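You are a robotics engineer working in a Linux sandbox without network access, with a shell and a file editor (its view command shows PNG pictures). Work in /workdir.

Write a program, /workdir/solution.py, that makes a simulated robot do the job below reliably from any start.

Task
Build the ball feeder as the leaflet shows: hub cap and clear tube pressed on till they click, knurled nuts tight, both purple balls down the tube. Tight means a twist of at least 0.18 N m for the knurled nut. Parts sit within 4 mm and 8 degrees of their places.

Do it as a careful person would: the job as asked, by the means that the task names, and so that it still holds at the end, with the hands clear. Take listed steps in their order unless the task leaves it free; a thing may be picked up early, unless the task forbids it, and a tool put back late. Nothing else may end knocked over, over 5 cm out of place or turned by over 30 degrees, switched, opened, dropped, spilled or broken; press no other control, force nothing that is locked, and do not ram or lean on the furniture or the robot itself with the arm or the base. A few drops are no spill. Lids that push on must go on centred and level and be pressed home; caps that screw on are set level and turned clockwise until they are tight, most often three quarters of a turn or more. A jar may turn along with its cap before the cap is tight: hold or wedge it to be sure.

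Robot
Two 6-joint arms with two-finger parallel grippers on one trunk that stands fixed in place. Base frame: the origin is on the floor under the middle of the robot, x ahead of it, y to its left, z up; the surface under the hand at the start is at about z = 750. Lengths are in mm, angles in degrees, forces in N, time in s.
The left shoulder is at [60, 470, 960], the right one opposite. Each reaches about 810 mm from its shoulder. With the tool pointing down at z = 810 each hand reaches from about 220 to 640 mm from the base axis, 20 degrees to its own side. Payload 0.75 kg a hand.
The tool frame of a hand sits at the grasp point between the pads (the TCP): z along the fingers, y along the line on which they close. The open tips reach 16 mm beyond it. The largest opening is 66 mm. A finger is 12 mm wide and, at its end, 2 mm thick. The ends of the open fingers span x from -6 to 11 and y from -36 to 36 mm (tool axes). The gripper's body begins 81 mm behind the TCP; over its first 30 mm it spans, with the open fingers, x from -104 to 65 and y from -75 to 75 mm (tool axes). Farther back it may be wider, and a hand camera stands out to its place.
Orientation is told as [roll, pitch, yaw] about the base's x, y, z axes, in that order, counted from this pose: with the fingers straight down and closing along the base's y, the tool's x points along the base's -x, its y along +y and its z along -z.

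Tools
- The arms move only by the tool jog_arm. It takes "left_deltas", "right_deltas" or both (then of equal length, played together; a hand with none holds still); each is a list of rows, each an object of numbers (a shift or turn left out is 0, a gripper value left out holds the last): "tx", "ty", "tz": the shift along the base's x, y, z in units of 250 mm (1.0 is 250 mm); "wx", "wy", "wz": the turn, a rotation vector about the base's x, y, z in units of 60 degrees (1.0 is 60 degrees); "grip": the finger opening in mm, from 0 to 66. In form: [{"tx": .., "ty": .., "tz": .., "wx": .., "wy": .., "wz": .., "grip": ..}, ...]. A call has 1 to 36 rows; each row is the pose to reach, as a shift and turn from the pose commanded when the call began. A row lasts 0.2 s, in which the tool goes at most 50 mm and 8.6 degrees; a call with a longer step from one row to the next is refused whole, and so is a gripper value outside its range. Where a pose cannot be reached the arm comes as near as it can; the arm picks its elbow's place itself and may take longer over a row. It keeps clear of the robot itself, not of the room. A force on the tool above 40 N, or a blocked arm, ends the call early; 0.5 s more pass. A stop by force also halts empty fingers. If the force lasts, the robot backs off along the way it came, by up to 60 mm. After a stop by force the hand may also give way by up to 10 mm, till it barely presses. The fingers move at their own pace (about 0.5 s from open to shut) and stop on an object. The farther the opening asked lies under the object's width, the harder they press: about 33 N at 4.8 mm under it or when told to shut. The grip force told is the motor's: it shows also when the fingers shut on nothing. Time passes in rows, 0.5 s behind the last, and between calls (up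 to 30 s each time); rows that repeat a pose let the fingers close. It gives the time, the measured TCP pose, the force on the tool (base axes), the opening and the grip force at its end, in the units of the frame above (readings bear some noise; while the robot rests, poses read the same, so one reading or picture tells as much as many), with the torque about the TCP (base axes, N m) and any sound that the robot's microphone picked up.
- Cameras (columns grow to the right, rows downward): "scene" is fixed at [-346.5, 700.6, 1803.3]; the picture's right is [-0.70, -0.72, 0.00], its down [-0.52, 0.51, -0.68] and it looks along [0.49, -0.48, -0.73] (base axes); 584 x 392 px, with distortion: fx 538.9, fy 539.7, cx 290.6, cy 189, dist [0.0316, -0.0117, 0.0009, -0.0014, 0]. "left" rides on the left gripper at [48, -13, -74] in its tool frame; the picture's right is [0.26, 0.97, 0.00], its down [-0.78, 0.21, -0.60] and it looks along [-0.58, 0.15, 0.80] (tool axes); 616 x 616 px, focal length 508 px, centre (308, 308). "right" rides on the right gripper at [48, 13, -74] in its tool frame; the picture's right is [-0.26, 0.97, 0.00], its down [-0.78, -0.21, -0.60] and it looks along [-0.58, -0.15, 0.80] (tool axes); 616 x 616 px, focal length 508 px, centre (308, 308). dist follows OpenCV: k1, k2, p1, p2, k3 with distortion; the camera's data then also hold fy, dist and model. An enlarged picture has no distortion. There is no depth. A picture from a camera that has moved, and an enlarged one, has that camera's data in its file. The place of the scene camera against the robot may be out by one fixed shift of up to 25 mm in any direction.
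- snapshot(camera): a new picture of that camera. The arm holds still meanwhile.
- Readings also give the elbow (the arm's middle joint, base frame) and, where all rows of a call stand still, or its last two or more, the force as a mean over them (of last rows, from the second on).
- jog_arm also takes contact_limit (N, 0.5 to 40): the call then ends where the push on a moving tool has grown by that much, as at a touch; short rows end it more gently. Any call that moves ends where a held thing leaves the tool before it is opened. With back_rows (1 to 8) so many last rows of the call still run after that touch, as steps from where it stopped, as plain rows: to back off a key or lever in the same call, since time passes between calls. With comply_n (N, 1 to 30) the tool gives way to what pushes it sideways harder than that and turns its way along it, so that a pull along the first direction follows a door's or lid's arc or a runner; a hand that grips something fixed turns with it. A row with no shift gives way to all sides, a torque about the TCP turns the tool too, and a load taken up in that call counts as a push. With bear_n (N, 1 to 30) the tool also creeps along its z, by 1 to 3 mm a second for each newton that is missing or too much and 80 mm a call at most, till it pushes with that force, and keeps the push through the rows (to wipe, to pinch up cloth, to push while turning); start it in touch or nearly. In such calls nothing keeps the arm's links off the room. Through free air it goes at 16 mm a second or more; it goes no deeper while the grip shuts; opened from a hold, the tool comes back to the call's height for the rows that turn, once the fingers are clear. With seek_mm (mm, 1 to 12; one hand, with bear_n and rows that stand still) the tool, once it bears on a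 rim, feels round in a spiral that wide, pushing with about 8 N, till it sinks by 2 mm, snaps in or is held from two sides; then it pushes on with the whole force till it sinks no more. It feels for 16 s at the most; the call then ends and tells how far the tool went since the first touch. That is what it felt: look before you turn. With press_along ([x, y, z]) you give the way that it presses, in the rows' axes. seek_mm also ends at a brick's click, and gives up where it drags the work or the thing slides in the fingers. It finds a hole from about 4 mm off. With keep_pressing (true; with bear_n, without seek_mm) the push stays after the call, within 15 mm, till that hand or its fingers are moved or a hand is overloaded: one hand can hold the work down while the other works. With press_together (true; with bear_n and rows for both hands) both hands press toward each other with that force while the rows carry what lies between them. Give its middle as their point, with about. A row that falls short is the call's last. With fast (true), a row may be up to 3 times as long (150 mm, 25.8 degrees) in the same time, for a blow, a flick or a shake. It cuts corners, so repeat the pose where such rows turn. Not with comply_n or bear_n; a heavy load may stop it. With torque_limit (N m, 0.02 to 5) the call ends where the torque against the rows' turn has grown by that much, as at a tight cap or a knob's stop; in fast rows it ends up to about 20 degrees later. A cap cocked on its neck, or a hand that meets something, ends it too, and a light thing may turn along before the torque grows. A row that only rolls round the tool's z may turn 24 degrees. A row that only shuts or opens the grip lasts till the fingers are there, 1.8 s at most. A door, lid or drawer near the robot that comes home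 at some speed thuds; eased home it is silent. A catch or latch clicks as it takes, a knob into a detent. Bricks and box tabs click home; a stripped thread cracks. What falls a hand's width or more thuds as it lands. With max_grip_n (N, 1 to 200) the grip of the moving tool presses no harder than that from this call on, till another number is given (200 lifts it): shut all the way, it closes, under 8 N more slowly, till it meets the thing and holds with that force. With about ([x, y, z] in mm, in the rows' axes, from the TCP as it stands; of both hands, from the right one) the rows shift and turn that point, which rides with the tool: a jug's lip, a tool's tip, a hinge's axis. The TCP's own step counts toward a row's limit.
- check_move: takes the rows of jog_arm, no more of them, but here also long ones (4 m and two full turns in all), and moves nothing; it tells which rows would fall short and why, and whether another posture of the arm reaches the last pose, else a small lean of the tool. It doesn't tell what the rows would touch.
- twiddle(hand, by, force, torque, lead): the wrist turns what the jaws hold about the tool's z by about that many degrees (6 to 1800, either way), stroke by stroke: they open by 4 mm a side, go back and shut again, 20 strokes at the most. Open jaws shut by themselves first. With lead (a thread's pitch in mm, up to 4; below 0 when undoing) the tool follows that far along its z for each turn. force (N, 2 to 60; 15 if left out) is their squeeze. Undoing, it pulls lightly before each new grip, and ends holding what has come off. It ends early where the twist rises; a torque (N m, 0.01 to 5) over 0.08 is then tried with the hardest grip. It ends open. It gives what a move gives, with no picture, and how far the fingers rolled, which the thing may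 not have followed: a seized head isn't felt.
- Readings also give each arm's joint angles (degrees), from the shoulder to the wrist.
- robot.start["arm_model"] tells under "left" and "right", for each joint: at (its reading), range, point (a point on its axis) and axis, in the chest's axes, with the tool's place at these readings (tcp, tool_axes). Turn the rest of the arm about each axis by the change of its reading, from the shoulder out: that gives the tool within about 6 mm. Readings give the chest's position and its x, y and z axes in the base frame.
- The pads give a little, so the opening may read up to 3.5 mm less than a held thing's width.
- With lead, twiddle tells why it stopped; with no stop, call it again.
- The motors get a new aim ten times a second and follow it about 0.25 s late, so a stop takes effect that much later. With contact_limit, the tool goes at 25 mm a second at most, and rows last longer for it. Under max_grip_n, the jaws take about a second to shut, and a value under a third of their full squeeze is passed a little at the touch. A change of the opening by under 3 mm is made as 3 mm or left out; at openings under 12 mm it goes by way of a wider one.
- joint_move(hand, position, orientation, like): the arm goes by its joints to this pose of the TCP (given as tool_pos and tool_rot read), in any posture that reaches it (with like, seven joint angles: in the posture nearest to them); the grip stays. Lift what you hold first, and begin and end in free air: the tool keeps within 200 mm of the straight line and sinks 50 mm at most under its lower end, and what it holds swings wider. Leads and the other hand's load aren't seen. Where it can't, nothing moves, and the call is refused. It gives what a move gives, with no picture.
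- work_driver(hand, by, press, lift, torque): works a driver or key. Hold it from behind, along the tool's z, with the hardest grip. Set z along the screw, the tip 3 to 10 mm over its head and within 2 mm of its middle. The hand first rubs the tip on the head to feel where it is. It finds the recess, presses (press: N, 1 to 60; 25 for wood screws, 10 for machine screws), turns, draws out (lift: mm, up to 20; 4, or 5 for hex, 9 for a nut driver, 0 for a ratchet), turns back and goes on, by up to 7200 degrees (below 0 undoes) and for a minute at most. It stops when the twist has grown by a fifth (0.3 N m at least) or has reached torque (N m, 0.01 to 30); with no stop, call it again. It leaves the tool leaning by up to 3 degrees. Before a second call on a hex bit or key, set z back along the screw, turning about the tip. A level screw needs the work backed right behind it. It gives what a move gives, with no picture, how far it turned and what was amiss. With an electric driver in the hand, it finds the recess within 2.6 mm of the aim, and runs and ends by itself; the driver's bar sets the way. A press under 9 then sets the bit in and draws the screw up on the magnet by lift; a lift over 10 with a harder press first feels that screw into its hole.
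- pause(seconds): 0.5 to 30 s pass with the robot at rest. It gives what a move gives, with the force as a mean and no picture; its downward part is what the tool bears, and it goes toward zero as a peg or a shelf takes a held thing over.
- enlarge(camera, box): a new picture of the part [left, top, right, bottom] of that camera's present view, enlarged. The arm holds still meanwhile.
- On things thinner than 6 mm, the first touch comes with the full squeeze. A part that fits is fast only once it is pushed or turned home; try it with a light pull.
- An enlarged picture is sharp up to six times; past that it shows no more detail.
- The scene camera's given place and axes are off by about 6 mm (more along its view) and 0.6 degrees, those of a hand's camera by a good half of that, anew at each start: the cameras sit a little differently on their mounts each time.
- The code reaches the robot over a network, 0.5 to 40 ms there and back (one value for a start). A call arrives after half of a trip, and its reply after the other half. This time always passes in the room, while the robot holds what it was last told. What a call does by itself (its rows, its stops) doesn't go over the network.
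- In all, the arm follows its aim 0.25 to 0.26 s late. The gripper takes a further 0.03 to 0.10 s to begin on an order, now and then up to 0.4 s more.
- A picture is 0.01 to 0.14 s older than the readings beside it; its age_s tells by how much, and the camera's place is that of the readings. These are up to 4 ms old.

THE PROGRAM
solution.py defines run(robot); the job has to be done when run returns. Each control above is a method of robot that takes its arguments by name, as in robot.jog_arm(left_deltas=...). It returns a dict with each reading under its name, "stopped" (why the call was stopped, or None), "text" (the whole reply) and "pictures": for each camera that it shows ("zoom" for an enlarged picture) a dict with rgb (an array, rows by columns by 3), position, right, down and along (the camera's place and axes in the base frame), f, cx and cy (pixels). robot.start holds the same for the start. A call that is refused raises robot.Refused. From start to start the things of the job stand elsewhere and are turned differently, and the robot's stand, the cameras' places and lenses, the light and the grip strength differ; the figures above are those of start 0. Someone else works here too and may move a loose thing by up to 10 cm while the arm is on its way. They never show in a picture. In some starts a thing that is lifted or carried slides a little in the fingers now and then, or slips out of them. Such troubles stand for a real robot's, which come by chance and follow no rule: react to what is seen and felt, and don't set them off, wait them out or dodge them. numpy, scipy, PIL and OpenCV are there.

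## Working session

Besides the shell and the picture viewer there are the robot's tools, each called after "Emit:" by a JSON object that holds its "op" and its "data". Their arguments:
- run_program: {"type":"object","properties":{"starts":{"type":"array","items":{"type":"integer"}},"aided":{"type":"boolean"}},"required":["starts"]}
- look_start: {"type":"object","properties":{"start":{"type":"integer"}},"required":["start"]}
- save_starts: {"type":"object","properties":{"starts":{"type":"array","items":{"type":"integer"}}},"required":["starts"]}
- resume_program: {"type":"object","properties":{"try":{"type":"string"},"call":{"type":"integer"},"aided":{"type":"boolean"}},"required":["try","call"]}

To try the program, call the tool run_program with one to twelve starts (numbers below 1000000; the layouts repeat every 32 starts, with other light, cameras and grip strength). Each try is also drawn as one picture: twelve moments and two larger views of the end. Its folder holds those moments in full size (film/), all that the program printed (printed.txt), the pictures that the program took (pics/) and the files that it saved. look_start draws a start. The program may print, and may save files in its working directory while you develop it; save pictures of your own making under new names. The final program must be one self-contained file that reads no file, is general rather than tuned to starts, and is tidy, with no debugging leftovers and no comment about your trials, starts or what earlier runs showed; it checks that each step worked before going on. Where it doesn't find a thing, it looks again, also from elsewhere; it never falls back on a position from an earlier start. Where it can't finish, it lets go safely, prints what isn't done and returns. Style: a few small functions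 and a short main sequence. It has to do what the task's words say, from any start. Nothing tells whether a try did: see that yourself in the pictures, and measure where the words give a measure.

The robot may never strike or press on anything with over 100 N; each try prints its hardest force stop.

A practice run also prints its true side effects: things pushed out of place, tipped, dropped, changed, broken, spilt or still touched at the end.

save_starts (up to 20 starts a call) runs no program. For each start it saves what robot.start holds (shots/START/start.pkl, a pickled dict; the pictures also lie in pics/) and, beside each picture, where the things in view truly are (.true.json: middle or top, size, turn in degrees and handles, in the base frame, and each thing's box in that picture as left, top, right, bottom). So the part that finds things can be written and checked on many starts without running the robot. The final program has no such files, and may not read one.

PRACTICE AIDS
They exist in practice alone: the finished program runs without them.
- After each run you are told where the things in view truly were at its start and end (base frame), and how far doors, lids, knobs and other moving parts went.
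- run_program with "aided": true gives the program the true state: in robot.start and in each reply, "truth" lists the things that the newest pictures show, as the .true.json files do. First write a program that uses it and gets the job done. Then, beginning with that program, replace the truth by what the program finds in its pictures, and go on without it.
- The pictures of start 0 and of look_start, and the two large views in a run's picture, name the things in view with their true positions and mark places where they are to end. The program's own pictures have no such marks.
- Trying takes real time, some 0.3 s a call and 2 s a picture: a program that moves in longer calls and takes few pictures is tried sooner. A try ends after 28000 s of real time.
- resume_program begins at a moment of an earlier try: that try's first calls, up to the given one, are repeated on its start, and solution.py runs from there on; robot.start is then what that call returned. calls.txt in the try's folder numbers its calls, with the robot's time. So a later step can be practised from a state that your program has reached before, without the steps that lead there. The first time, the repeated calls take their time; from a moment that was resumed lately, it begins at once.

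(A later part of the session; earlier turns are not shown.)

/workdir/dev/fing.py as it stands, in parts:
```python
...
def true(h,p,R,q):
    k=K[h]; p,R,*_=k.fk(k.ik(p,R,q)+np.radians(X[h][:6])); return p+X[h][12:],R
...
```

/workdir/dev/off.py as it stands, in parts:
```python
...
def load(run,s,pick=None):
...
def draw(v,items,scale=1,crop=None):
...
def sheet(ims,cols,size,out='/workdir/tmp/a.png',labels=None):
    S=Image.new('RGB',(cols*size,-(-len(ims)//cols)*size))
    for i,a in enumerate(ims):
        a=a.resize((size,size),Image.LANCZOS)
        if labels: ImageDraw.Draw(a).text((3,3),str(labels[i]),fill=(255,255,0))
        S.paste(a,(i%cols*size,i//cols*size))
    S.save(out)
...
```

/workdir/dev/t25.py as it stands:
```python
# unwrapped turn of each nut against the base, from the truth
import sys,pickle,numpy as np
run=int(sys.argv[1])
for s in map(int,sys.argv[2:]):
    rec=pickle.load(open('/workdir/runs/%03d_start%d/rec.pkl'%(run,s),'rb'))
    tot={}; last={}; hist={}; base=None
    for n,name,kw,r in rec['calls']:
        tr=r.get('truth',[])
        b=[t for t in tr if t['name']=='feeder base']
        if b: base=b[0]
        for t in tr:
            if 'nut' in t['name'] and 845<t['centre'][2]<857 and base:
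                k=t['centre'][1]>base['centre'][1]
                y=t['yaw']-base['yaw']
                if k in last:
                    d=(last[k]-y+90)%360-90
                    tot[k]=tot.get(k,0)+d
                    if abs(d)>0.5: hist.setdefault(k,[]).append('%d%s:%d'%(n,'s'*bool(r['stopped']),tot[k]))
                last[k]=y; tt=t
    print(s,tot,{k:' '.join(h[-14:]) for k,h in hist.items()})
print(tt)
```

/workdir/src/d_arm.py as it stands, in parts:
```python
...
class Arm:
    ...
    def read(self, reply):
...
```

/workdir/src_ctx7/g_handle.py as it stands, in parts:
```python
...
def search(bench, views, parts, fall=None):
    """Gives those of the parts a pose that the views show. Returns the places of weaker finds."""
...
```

View /workdir/tmp/a.png

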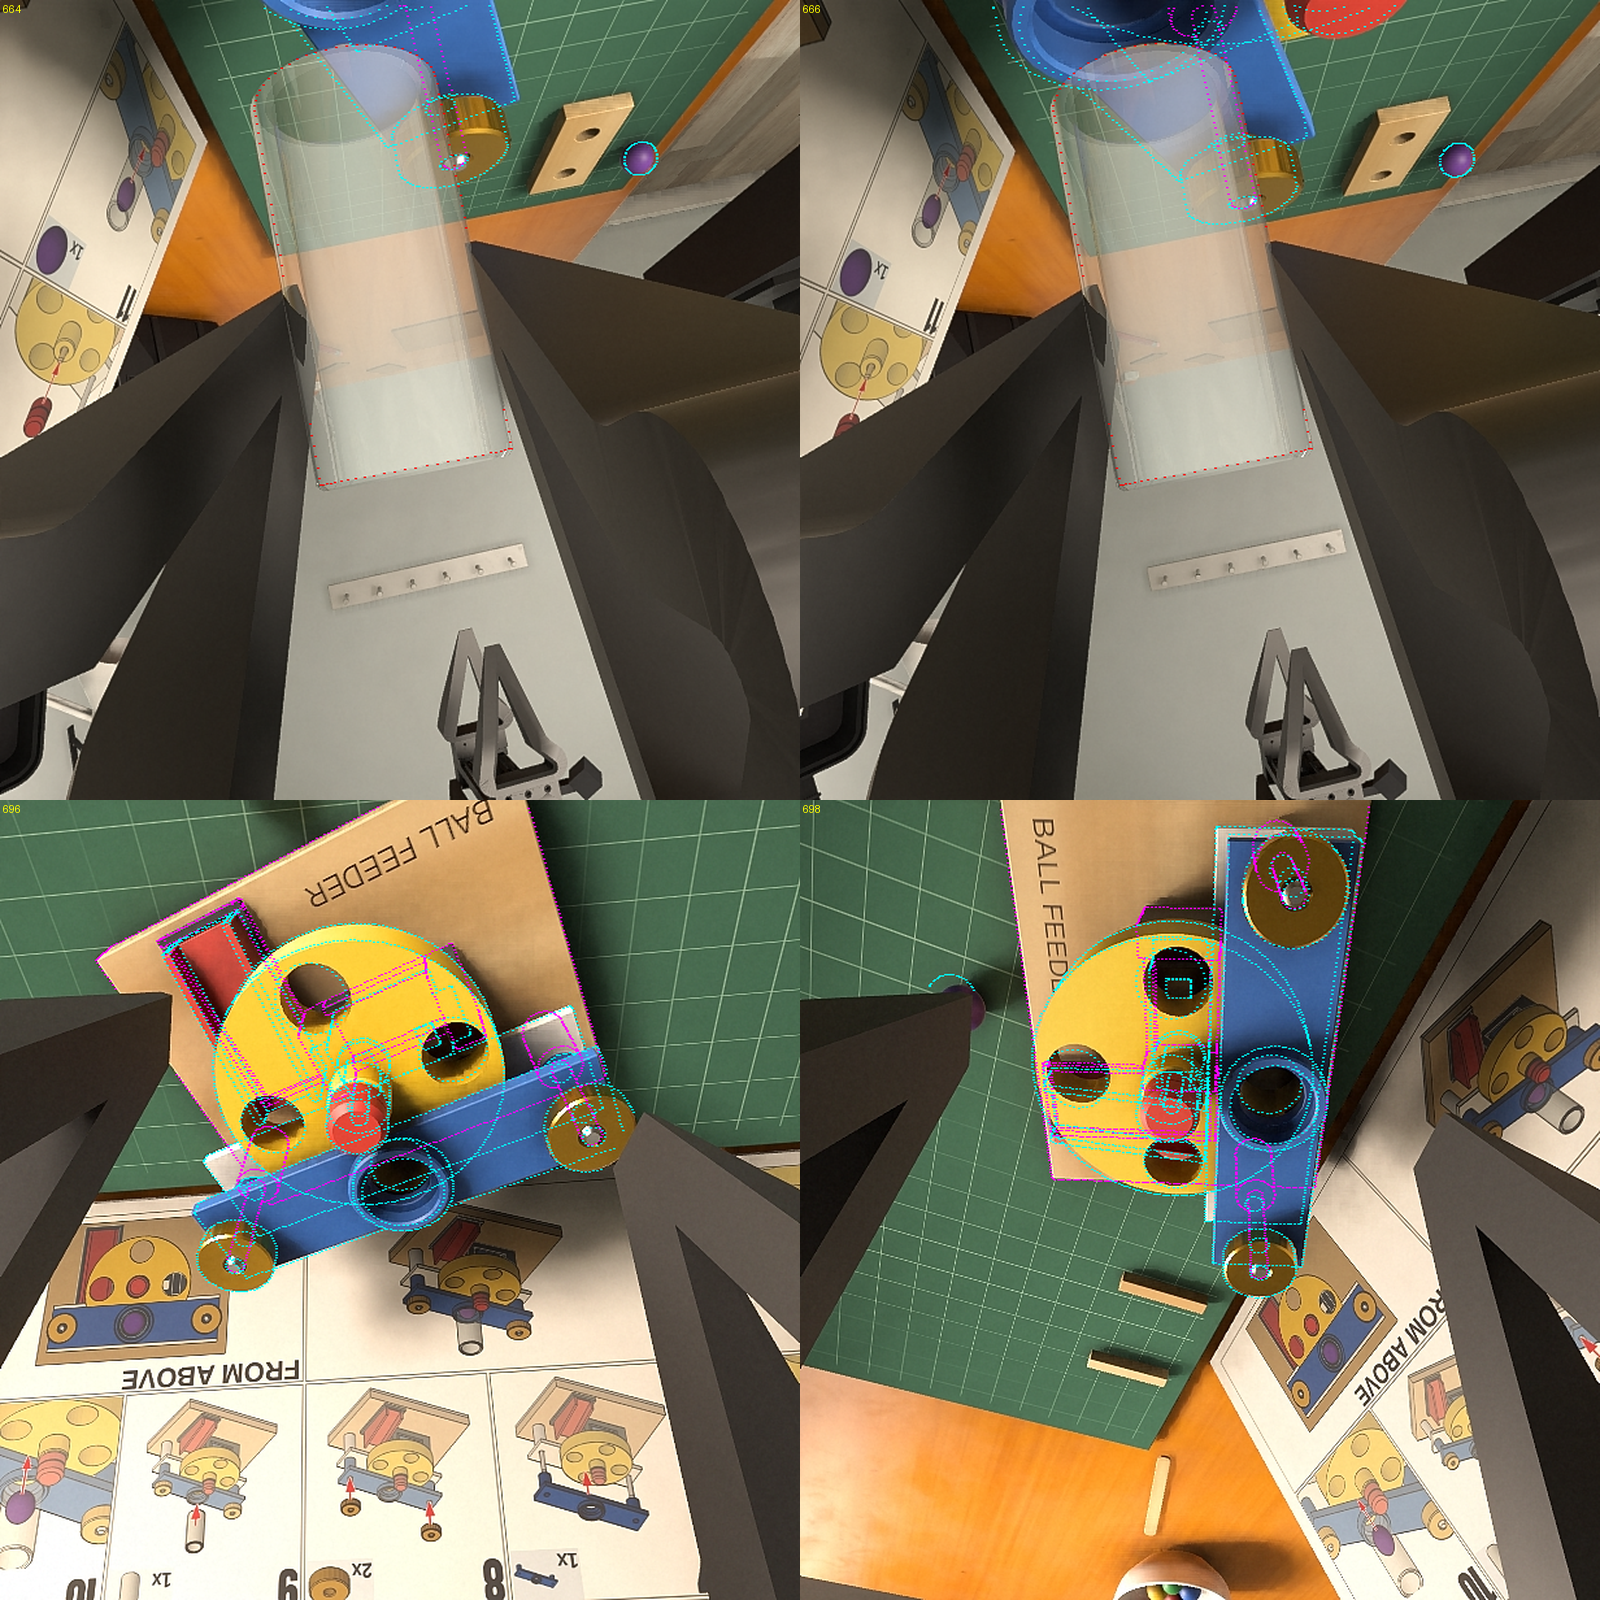

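```bash
cd /workdir && export OMP_NUM_THREADS=1 && python3 - <<'E'
exec(open('dev/off.py').read())
rec,V=load(23,7,lambda k,r:r['n'] in (162,164,166,177,181))
seen={}
for n,name,kw,r in rec['calls']:
    if n in (165,167,168,169,180,182,184) and 'left_tool_pos' in r:
        print(n,name,r['left_tool_pos'],r['left_tool_rot'],r['left_contact_force'],r['left_ft_torque'])
    for t in r.get('truth',[]):
        if t['centre'][1]>150: 
            c=(t['centre'],t['size'],t['tilt'],t['yaw'])
            if c not in seen.setdefault(t['name'],[]): seen[t['name']].append(c); print(n,t['name'],c) if len(seen[t['name']])<3 else 0
ims=[draw(v,[],1) for v in V]+[Image.open('runs/023_start7/pics/000_scene.png').convert('RGB')]
sheet(ims,3,500,labels=[v.rec['n'] for v in V]+[''])
E
```

```text
1 pocket wheel ([423.0, 183.0, 772.0], [91.0, 91.0, 30.0], 0, 162.0)
1 purple ball ([240.0, 163.0, 766.0], [19.0, 19.0, 19.0], 0, -117.0)Traceback (most recent call last):
  File "<stdin>", line 9, in <module>
KeyError: 'size'
```

View /workdir/tmp/a.png

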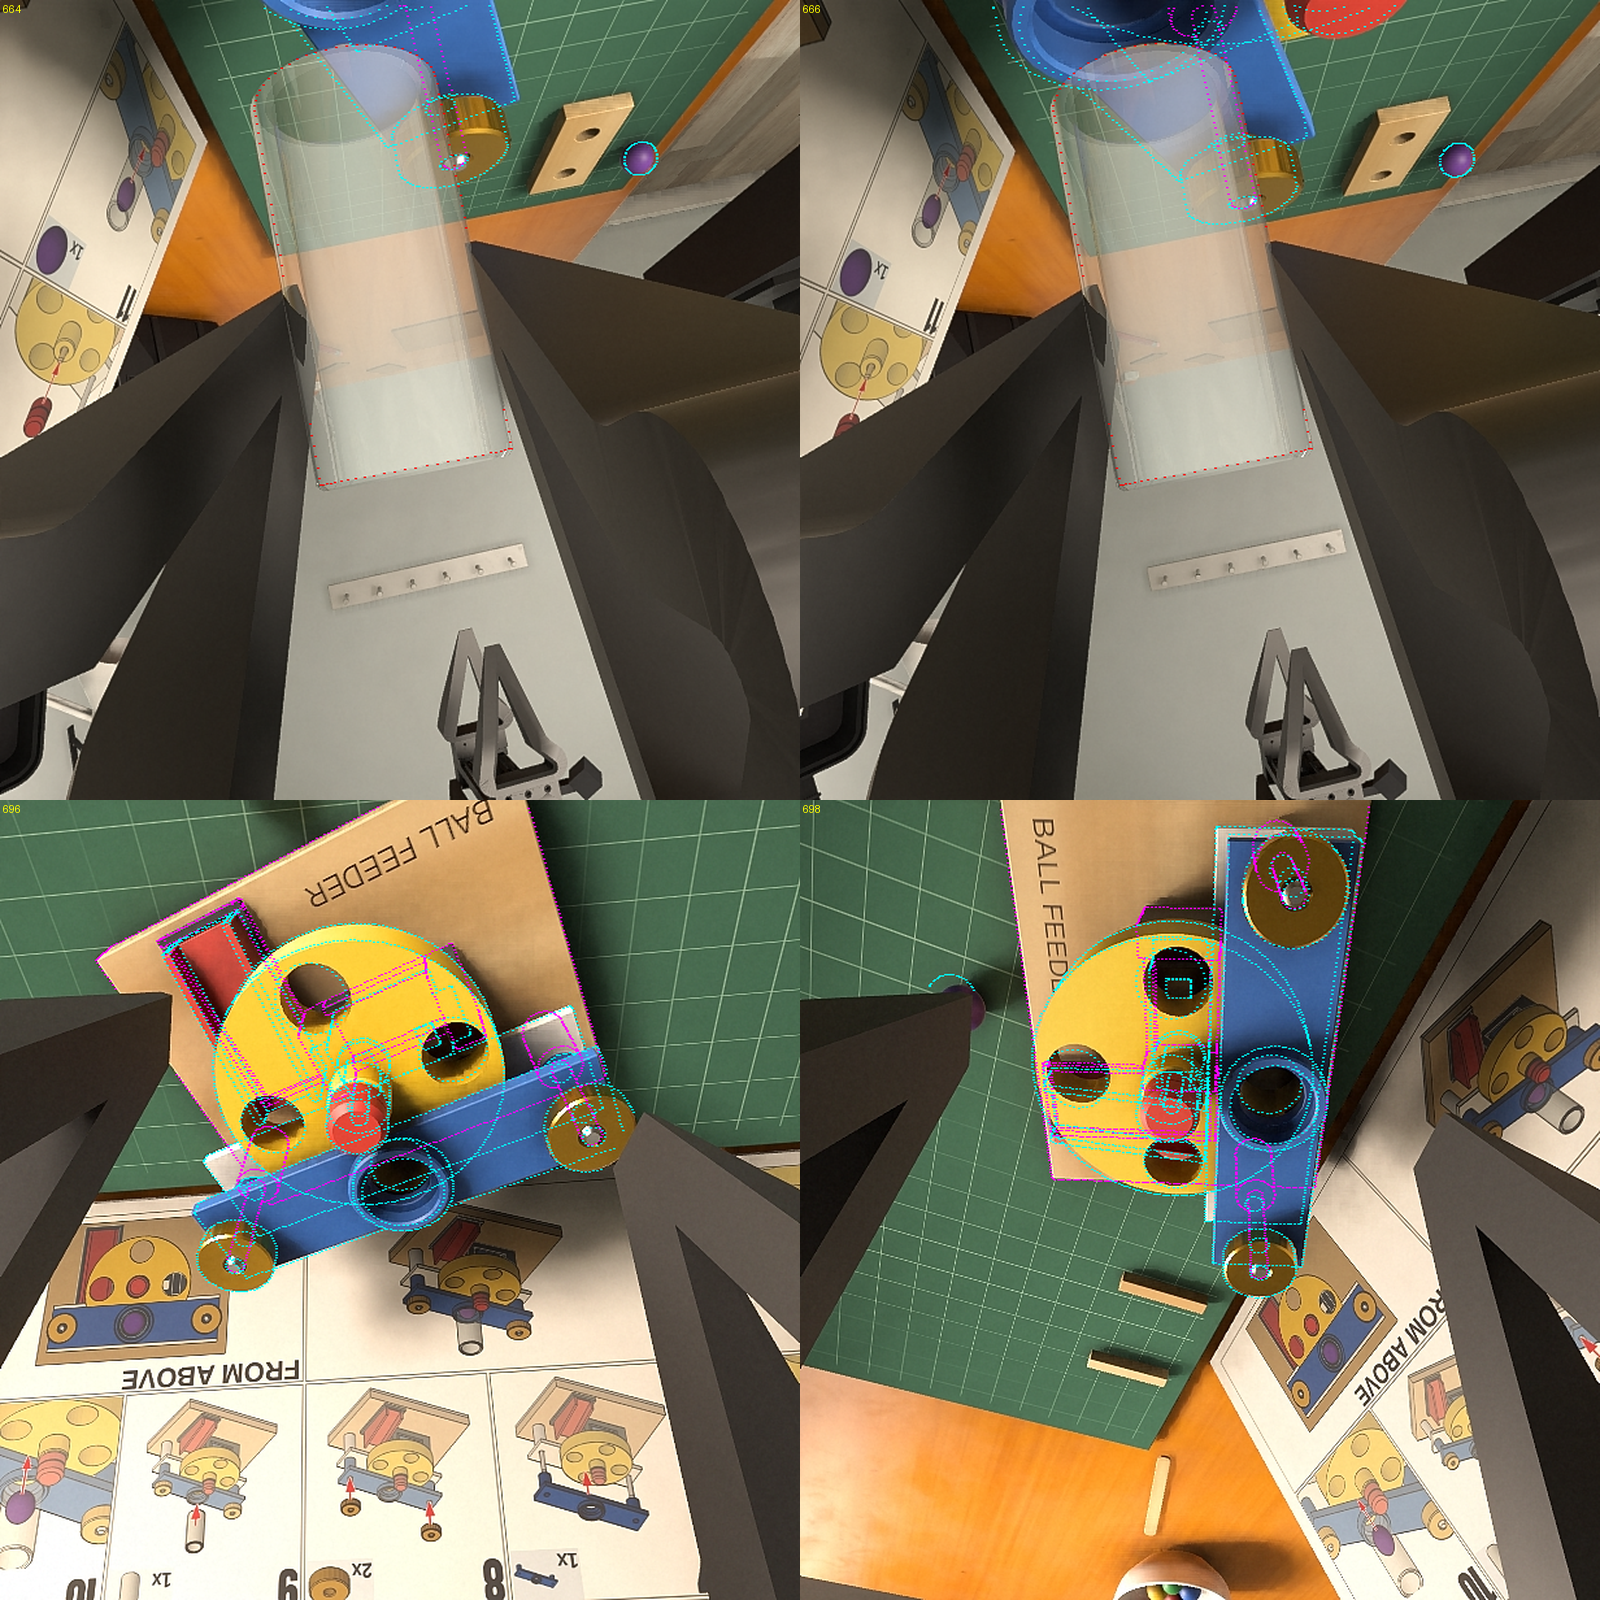

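```bash
cd /workdir && export OMP_NUM_THREADS=1 && rm tmp/a.png; python3 - <<'E'
exec(open('dev/off.py').read())
rec,V=load(23,7,lambda k,r:r['n'] in (162,164,177))
seen={}
for n,name,kw,r in rec['calls']:
    if n in (165,167,168,169,180,182,184) and 'left_tool_pos' in r:
        print(n,name,r['left_tool_pos'],r['left_tool_rot'],r['left_contact_force'],r['left_ft_torque'])
    for t in r.get('truth',[]):
        if t.get('centre',[0,0])[1]>200: 
            c=(t['centre'],t.get('size'),t.get('tilt'),t.get('yaw'))
            if c not in seen.setdefault(t['name'],[]): seen[t['name']].append(c); print(n,t['name'],c) if len(seen[t['name']])<3 else 0
ims=[draw(v,[],1) for v in V]+[Image.open('runs/023_start7/pics/000_scene.png').convert('RGB')]
sheet(ims,4,380,labels=[v.rec['n'] for v in V]+[''])
E
```

```text
2 fn key ([577.0, 323.0, 854.0], None, None, None)
18 ctrl key ([565.0, 340.0, 854.0], None, None, None)
18 alt key ([589.0, 306.0, 854.0], None, None, None)
18 left shift key ([588.0, 346.0, 854.0], None, None, None)
18 Z key ([604.0, 324.0, 854.0], None, None, None)
20 caps key ([604.0, 362.0, 854.0], None, None, None)
20 tab key ([622.0, 377.0, 854.0], None, None, None)
163 space key ([625.0, 254.0, 854.0], None, None, None)
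165 jog_arm [466.5, 205.9, 854.6] [4.7, 39.3, 38.0] [-10.0, 1.3, 14.1] [1.22, -1.76, 0.6]
167 jog_arm [468.6, 203.3, 850.8] [1.7, 37.5, 37.4] [0.1, -1.1, -1.3] [-0.01, 0.01, 0.0]
168 pause [468.7, 203.3, 850.8] [1.7, 37.5, 37.4] [-2.0, 0.3, 0.2] [0.01, 0.04, -0.05]
169 jog_arm [468.7, 203.3, 850.8] [1.7, 37.5, 37.4] [-0.1, -0.5, 0.3] [-0.02, 0.01, 0.0]
180 jog_arm [378.6, 153.4, 848.7] [-0.4, 39.2, -143.4] [0.1, -0.3, 0.6] [0.08, 0.01, 0.09]
182 jog_arm [398.8, 168.6, 816.4] [1.7, 40.0, -143.8] [1.1, -0.6, 1.9] [0.1, -0.02, 0.07]
184 jog_arm [410.3, 171.2, 802.7] [2.5, 40.7, -143.3] [-2.6, 3.2, 1.4] [0.09, 0.01, 0.11]
209 caps key ([605.0, 362.0, 854.0], None, None, None)
```

View /workdir/tmp/a.png

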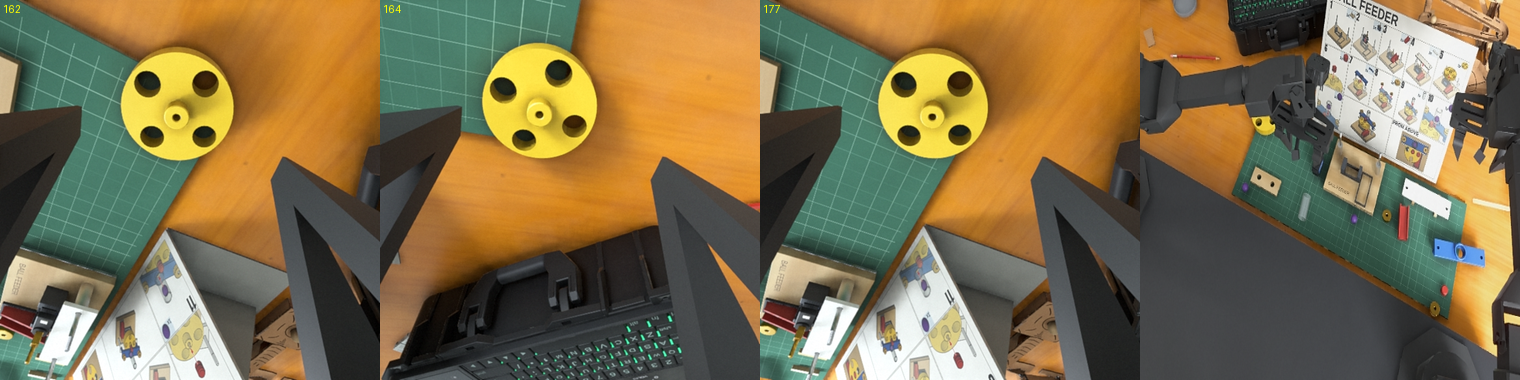

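```bash
cd /workdir && export OMP_NUM_THREADS=1 && ls shots | tr '\n' ' ' && python3 - <<'E'
import json,glob,pickle,numpy as np
kitn=('servo','chute','shelf','wheel','cap','bridge','nut','tube','ball','base','board')
import collections
allt=collections.defaultdict(dict)
for s in range(16):
    for f in glob.glob('shots/%d/**/*.true.json'%s,recursive=True):
        d=json.load(open(f)); d=d if isinstance(d,list) else d.get('things',d)
        for t in d: allt[s].setdefault(t['name'],t)
for d in sorted(glob.glob('runs/02[013]_start*')+glob.glob('runs/018_start*')):
    s=int(d.split('start')[1])
    try: rec=pickle.load(open(d+'/rec.pkl','rb'))
    except Exception: continue
    for n,name,kw,r in rec['calls']:
        for t in r.get('truth',[]): allt[s].setdefault(t['name'],t)
for s in sorted(allt):
    T=allt[s]; b=np.array(T['feeder base']['centre'][:2]) if 'feeder base' in T else None
    if b is None: continue
    o=[]; keys=[]
    for k,t in T.items():
        if 'centre' not in t: continue
        c=np.array(t['centre'][:2])-b
        if k.endswith(' key'): keys.append([*c,t['centre'][2]]); continue
        if any(k.endswith(w) or k.startswith(w) or w+' ' in k for w in kitn) : continue
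        o.append('%s(%d,%d)%s y%s'%(k[:14],*c,'x'.join('%d'%x for x in t.get('size',[])),t.get('yaw')))
    print(s,b,' '.join(o), 'keys',(np.min(keys,0),np.max(keys,0)) if keys else '')
E
```

```text
0 1 10 11 12 13 14 15 2 3 4 5 6 7 8 9 0 [390.  60.] craft stick(105,-410)114x10x2 y-78.0 keys 
1 [440. -90.] craft stick(105,-410)114x10x2 y-78.0 carrying handl(237,332) yNone pencil(90,630)172x8x8 y-70.0 keys (array([175., 394., 854.]), array([292., 502., 854.]))
2 [440.  60.] craft stick(105,-410)114x10x2 y-78.0 carrying handl(237,332) yNone marker pen(250,-615)135x20x18 y-15.0 keys (array([175., 292., 854.]), array([306., 486., 854.]))
3 [490.  10.] craft stick(105,-410)114x10x2 y-78.0 carrying handl(237,332) yNone keys (array([175., 446., 854.]), array([214., 486., 854.]))
4 [440.  60.] craft stick(105,-410)114x10x2 y-78.0 keys (array([175., 394., 854.]), array([235., 486., 854.]))
5 [490.  10.] craft stick(105,-410)114x10x2 y-78.0 keys (array([175., 446., 854.]), array([214., 486., 854.]))
6 [540. -40.] craft stick(105,-410)114x10x2 y-78.0 carrying handl(237,332) yNone marker pen(250,-615)135x20x18 y-15.0 keys (array([175., 292., 854.]), array([306., 486., 854.]))
7 [ 390. -140.] craft stick(105,-410)114x10x2 y-78.0 carrying handl(237,332) yNone keys (array([175., 394., 854.]), array([235., 517., 854.]))
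8 [390.  60.] craft stick(105,-410)114x10x2 y-78.0 carrying handl(237,332) yNone keys (array([175., 315., 854.]), array([318., 480., 854.]))
9 [390.  60.] craft stick(105,-410)114x10x2 y-78.0 keys 
10 [540. -90.] craft stick(105,-410)114x10x2 y-78.0 carrying handl(237,332) yNone pencil(90,630)172x8x8 y-70.0 case computer(381,433)380x364x113 y-55.0 keys (array([175., 355., 854.]), array([290., 503., 854.]))
11 [390.  10.] craft stick(105,-410)114x10x2 y-78.0 marker pen(250,-615)135x20x18 y-15.0 carrying handl(237,332) yNone keys (array([175., 292., 854.]), array([306., 486., 854.]))
12 [390. -40.] craft stick(105,-410)114x10x2 y-78.0 pencil(90,630)172x8x8 y-70.0 carrying handl(237,332) yNone keys (array([175., 292., 854.]), array([306., 502., 854.]))
13 [440. -90.] carrying handl(237,332) yNone keys (array([271., 343., 854.]), array([271., 343., 854.]))
14 [390.  10.] craft stick(105,-410)114x10x2 y-78.0 carrying handl(237,332) yNone keys (array([175., 394., 854.]), array([235., 486., 854.]))
15 [ 390. -140.] craft stick(105,-410)114x10x2 y-78.0 keys 
```

```bash
cd /workdir && export OMP_NUM_THREADS=1 && for d in runs/01[78]_start* runs/02[0-3]_start*; do echo -n "$(basename $d):$(grep -m1 closed $d/log.txt | awk '{print $5}') "; done; echo; python3 dev/t25.py 21 4 5 6 7 8 | cut -c1-260; cat dev/t26.py; python3 dev/t26.py 2>&1 | tail -30 | cut -c1-160
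```

```text
017_start0:33.2 018_start1:33.3 018_start10:25.8 018_start12:31.9 018_start14:32.9 018_start2:26.5 018_start6:32.9 020_start3:32.8 020_start4:32.3 020_start5:23.8 020_start6:33.0 020_start7:22.8 020_start8:21.8 021_start0: 021_start4:32.8 021_start5:23.5 021_start6:33.1 021_start7:22.7 021_start8:20.6 022_start6: 023_start0: 023_start11:33.2 023_start12:31.9 023_start14:33.0 023_start2:27.1 023_start6:33.1 023_start7:23.0 
4 {False: 2228.0} {False: '344:1991 345:2080 347:2078 351:2080 352:2079 353:2170 354:2171 359:2173 361s:2198 366:2199 368:2198 369:2228 377:2229 387s:2228'}
5 {False: 2211.0} {False: '246:1611 247:1700 252:1701 253:1790 258:1791 259:1880 265:1970 271:2060 277:2149 278:2150 283s:2198 289:2206 290:2205 297:2211'}
6 {True: 2210.0} {True: '538:2111 543:2112 544:2108 546:2158 551:2157 552:2153 553:2152 554s:2185 560:2186 561:2183 563:2186 569:2182 571:2211 572:2210'}
7 {True: 2201.0} {True: '186:1008 191:1005 192:1171 198:1342 204:1513 209:1511 210:1676 216:1846 222:2013 228:2182 234s:2198 240:2199 245:2200 246:2201'}
8 {True: 2195.0} {True: '209:1850 210:1851 215:2023 220:2025 221s:2176 227:2180 228:2181 229:2180 235:2183 242:2195 243:2194 253:2193 254:2194 267s:2195'}
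{'name': 'knurled nut', 'centre': [426.0, 124.0, 848.0], 'size': [26.0, 26.0, 14.0], 'yaw': -141.0, 'tilt': 0, 'foot_top_z': [841.0, 855.0]}
exec(open('/workdir/dev/off.py').read())
P=pickle.load(open('/workdir/runs/021_start0/probe.pkl','rb'))
rows=[]
for side,q,t in P:
    if 'joint' in t and 'body' not in t: continue
    hit='body' in t
    if hit and not re.search(r'row 6 \(',t): continue
    T=forward(q); x,y,z=carry(T,HAND_POINTS).T
    deck=np.maximum(x-DECK_FRONT,z-DECK_TOP); col=np.hypot(x,y)-COLUMN_RADIUS
    k=np.minimum(deck,col).argmin()
    rows.append((hit,deck.min(),col.min(),x[k],y[k]*(1 if side=='left' else -1),z[k],k,*q, *(map(float,re.search(r'short by (\d+)',t).groups()) if hit else (0,))))
R=np.array(rows); room=R[:,1:3].min(1)
for a in range(-12,45,4):
    m=(room>=a)&(room<a+4); print(a,m.sum(),int(R[m,0].sum()))
print(R[(R[:,0]>0)&(room>2)].round().astype(int))
print('elbow x room')
for e in range(120,165,5):
    m=(R[:,9]>=e)&(R[:,9]<e+5)
    print(e,[ '%d/%d'%(R[m&(room>=a)&(room<a+10),0].sum(),(m&(room>=a)&(room<a+10)).sum()) for a in range(-10,45,10)])
# radial room of other shapes
best=[]
Q=R[:,7:13]; T=forward(Q); X=T[:,:3,:3]@HAND_POINTS.T+T[:,:3,3:]; x,y,z=np.moveaxis(X,1,0)
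for col in (68,80,90,100,110):
  for front in (123,130,140):
    for top in (-127,-115,-105,-95):
        rm=np.minimum(np.maximum(x-front,z-top),np.hypot(x,y)-col).min(1)
        best.append((int(((rm>4)&(R[:,0]>0)).sum()),int(((rm<=4)&(R[:,0]==0)).sum()),col,front,top))
for b in sorted(best,key=lambda b:b[0]*6+b[1])[:12]: print(b)
 [   1   22   31   82   85 -105   45   29   -2  142   18   73   19    5]
 [   1    9    2   52  -64  -50  102   44  -15  152  -12   62  -23   27]
 [   1   15    3   72  -41 -105   55   15    1  145   14   75   11   37]
 [   1   13   11   59   70  -92   90  -35   -2  146  -18   71  -17   24]
 [   1   28    3   83   -1  -31  102   13  -10  148  -21   71  -25   18]
 [   1   12    2   55   61  -20    5  -41  -18  152   13   57   36   14]
 [   1    6    4   -4  -84  -53  102   85  -15  153  -12   59  -25   12]
 [   1   12    3   77  -31  -54    2   52  -11  163  -56   39  -48    4]]
elbow x room
120 ['1/1', '0/1', '0/1', '0/5', '0/2', '0/1']
125 ['1/1', '0/6', '0/2', '0/9', '0/7', '0/2']
130 ['4/10', '0/3', '0/8', '0/6', '0/16', '0/7']
135 ['0/5', '0/10', '0/14', '1/13', '0/17', '0/4']
140 ['3/15', '1/20', '1/19', '1/29', '0/26', '0/10']
145 ['9/28', '4/27', '1/24', '0/22', '0/18', '0/4']
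150 ['16/29', '4/25', '0/25', '0/14', '0/8', '0/1']
155 ['16/27', '1/19', '0/7', '0/3', '0/0', '0/0']
160 ['4/9', '1/5', '0/2', '0/0', '0/0', '0/0']
(7, 152, 80, 123, -127)
(3, 190, 90, 123, -127)
(4, 194, 80, 123, -115)
(7, 180, 80, 130, -127)
(11, 157, 68, 123, -115)
(19, 112, 68, 123, -127)
(7, 192, 68, 123, -105)
(3, 217, 90, 130, -127)
(2, 227, 100, 123, -127)
(3, 228, 80, 123, -105)
(4, 223, 80, 130, -115)
(3, 229, 90, 123, -115)
```

```bash
cd /workdir && export OMP_NUM_THREADS=1 && python3 - <<'E'
import pickle,re,numpy as np
P=pickle.load(open('runs/023_start0/probe.pkl','rb'))
R=np.array([('body' in t,a,b) for s,q,t,a,b in P if not('joint' in t and 'body' not in t) and not ('body' in t and not re.search(r'row 6 \(',t))],float)
print(len(R))
for col,name in((1,'gap24'),(2,'gap66')):
    print(name,[ '%d:%d/%d'%(a,R[(R[:,col]>=a)&(R[:,col]<a+3),0].sum(),((R[:,col]>=a)&(R[:,col]<a+3)).sum()) for a in range(-24,15,3)])
E
```

```text
212
gap24 ['-24:0/0', '-21:0/0', '-18:0/0', '-15:39/39', '-12:36/36', '-9:27/39', '-6:10/38', '-3:1/23', '0:0/23', '3:0/13', '6:0/1', '9:0/0', '12:0/0']
gap66 ['-24:24/27', '-21:20/31', '-18:17/37', '-15:11/32', '-12:10/39', '-9:3/15', '-6:0/0', '-3:0/0', '0:0/0', '3:0/0', '6:0/0', '9:0/0', '12:0/0']
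```

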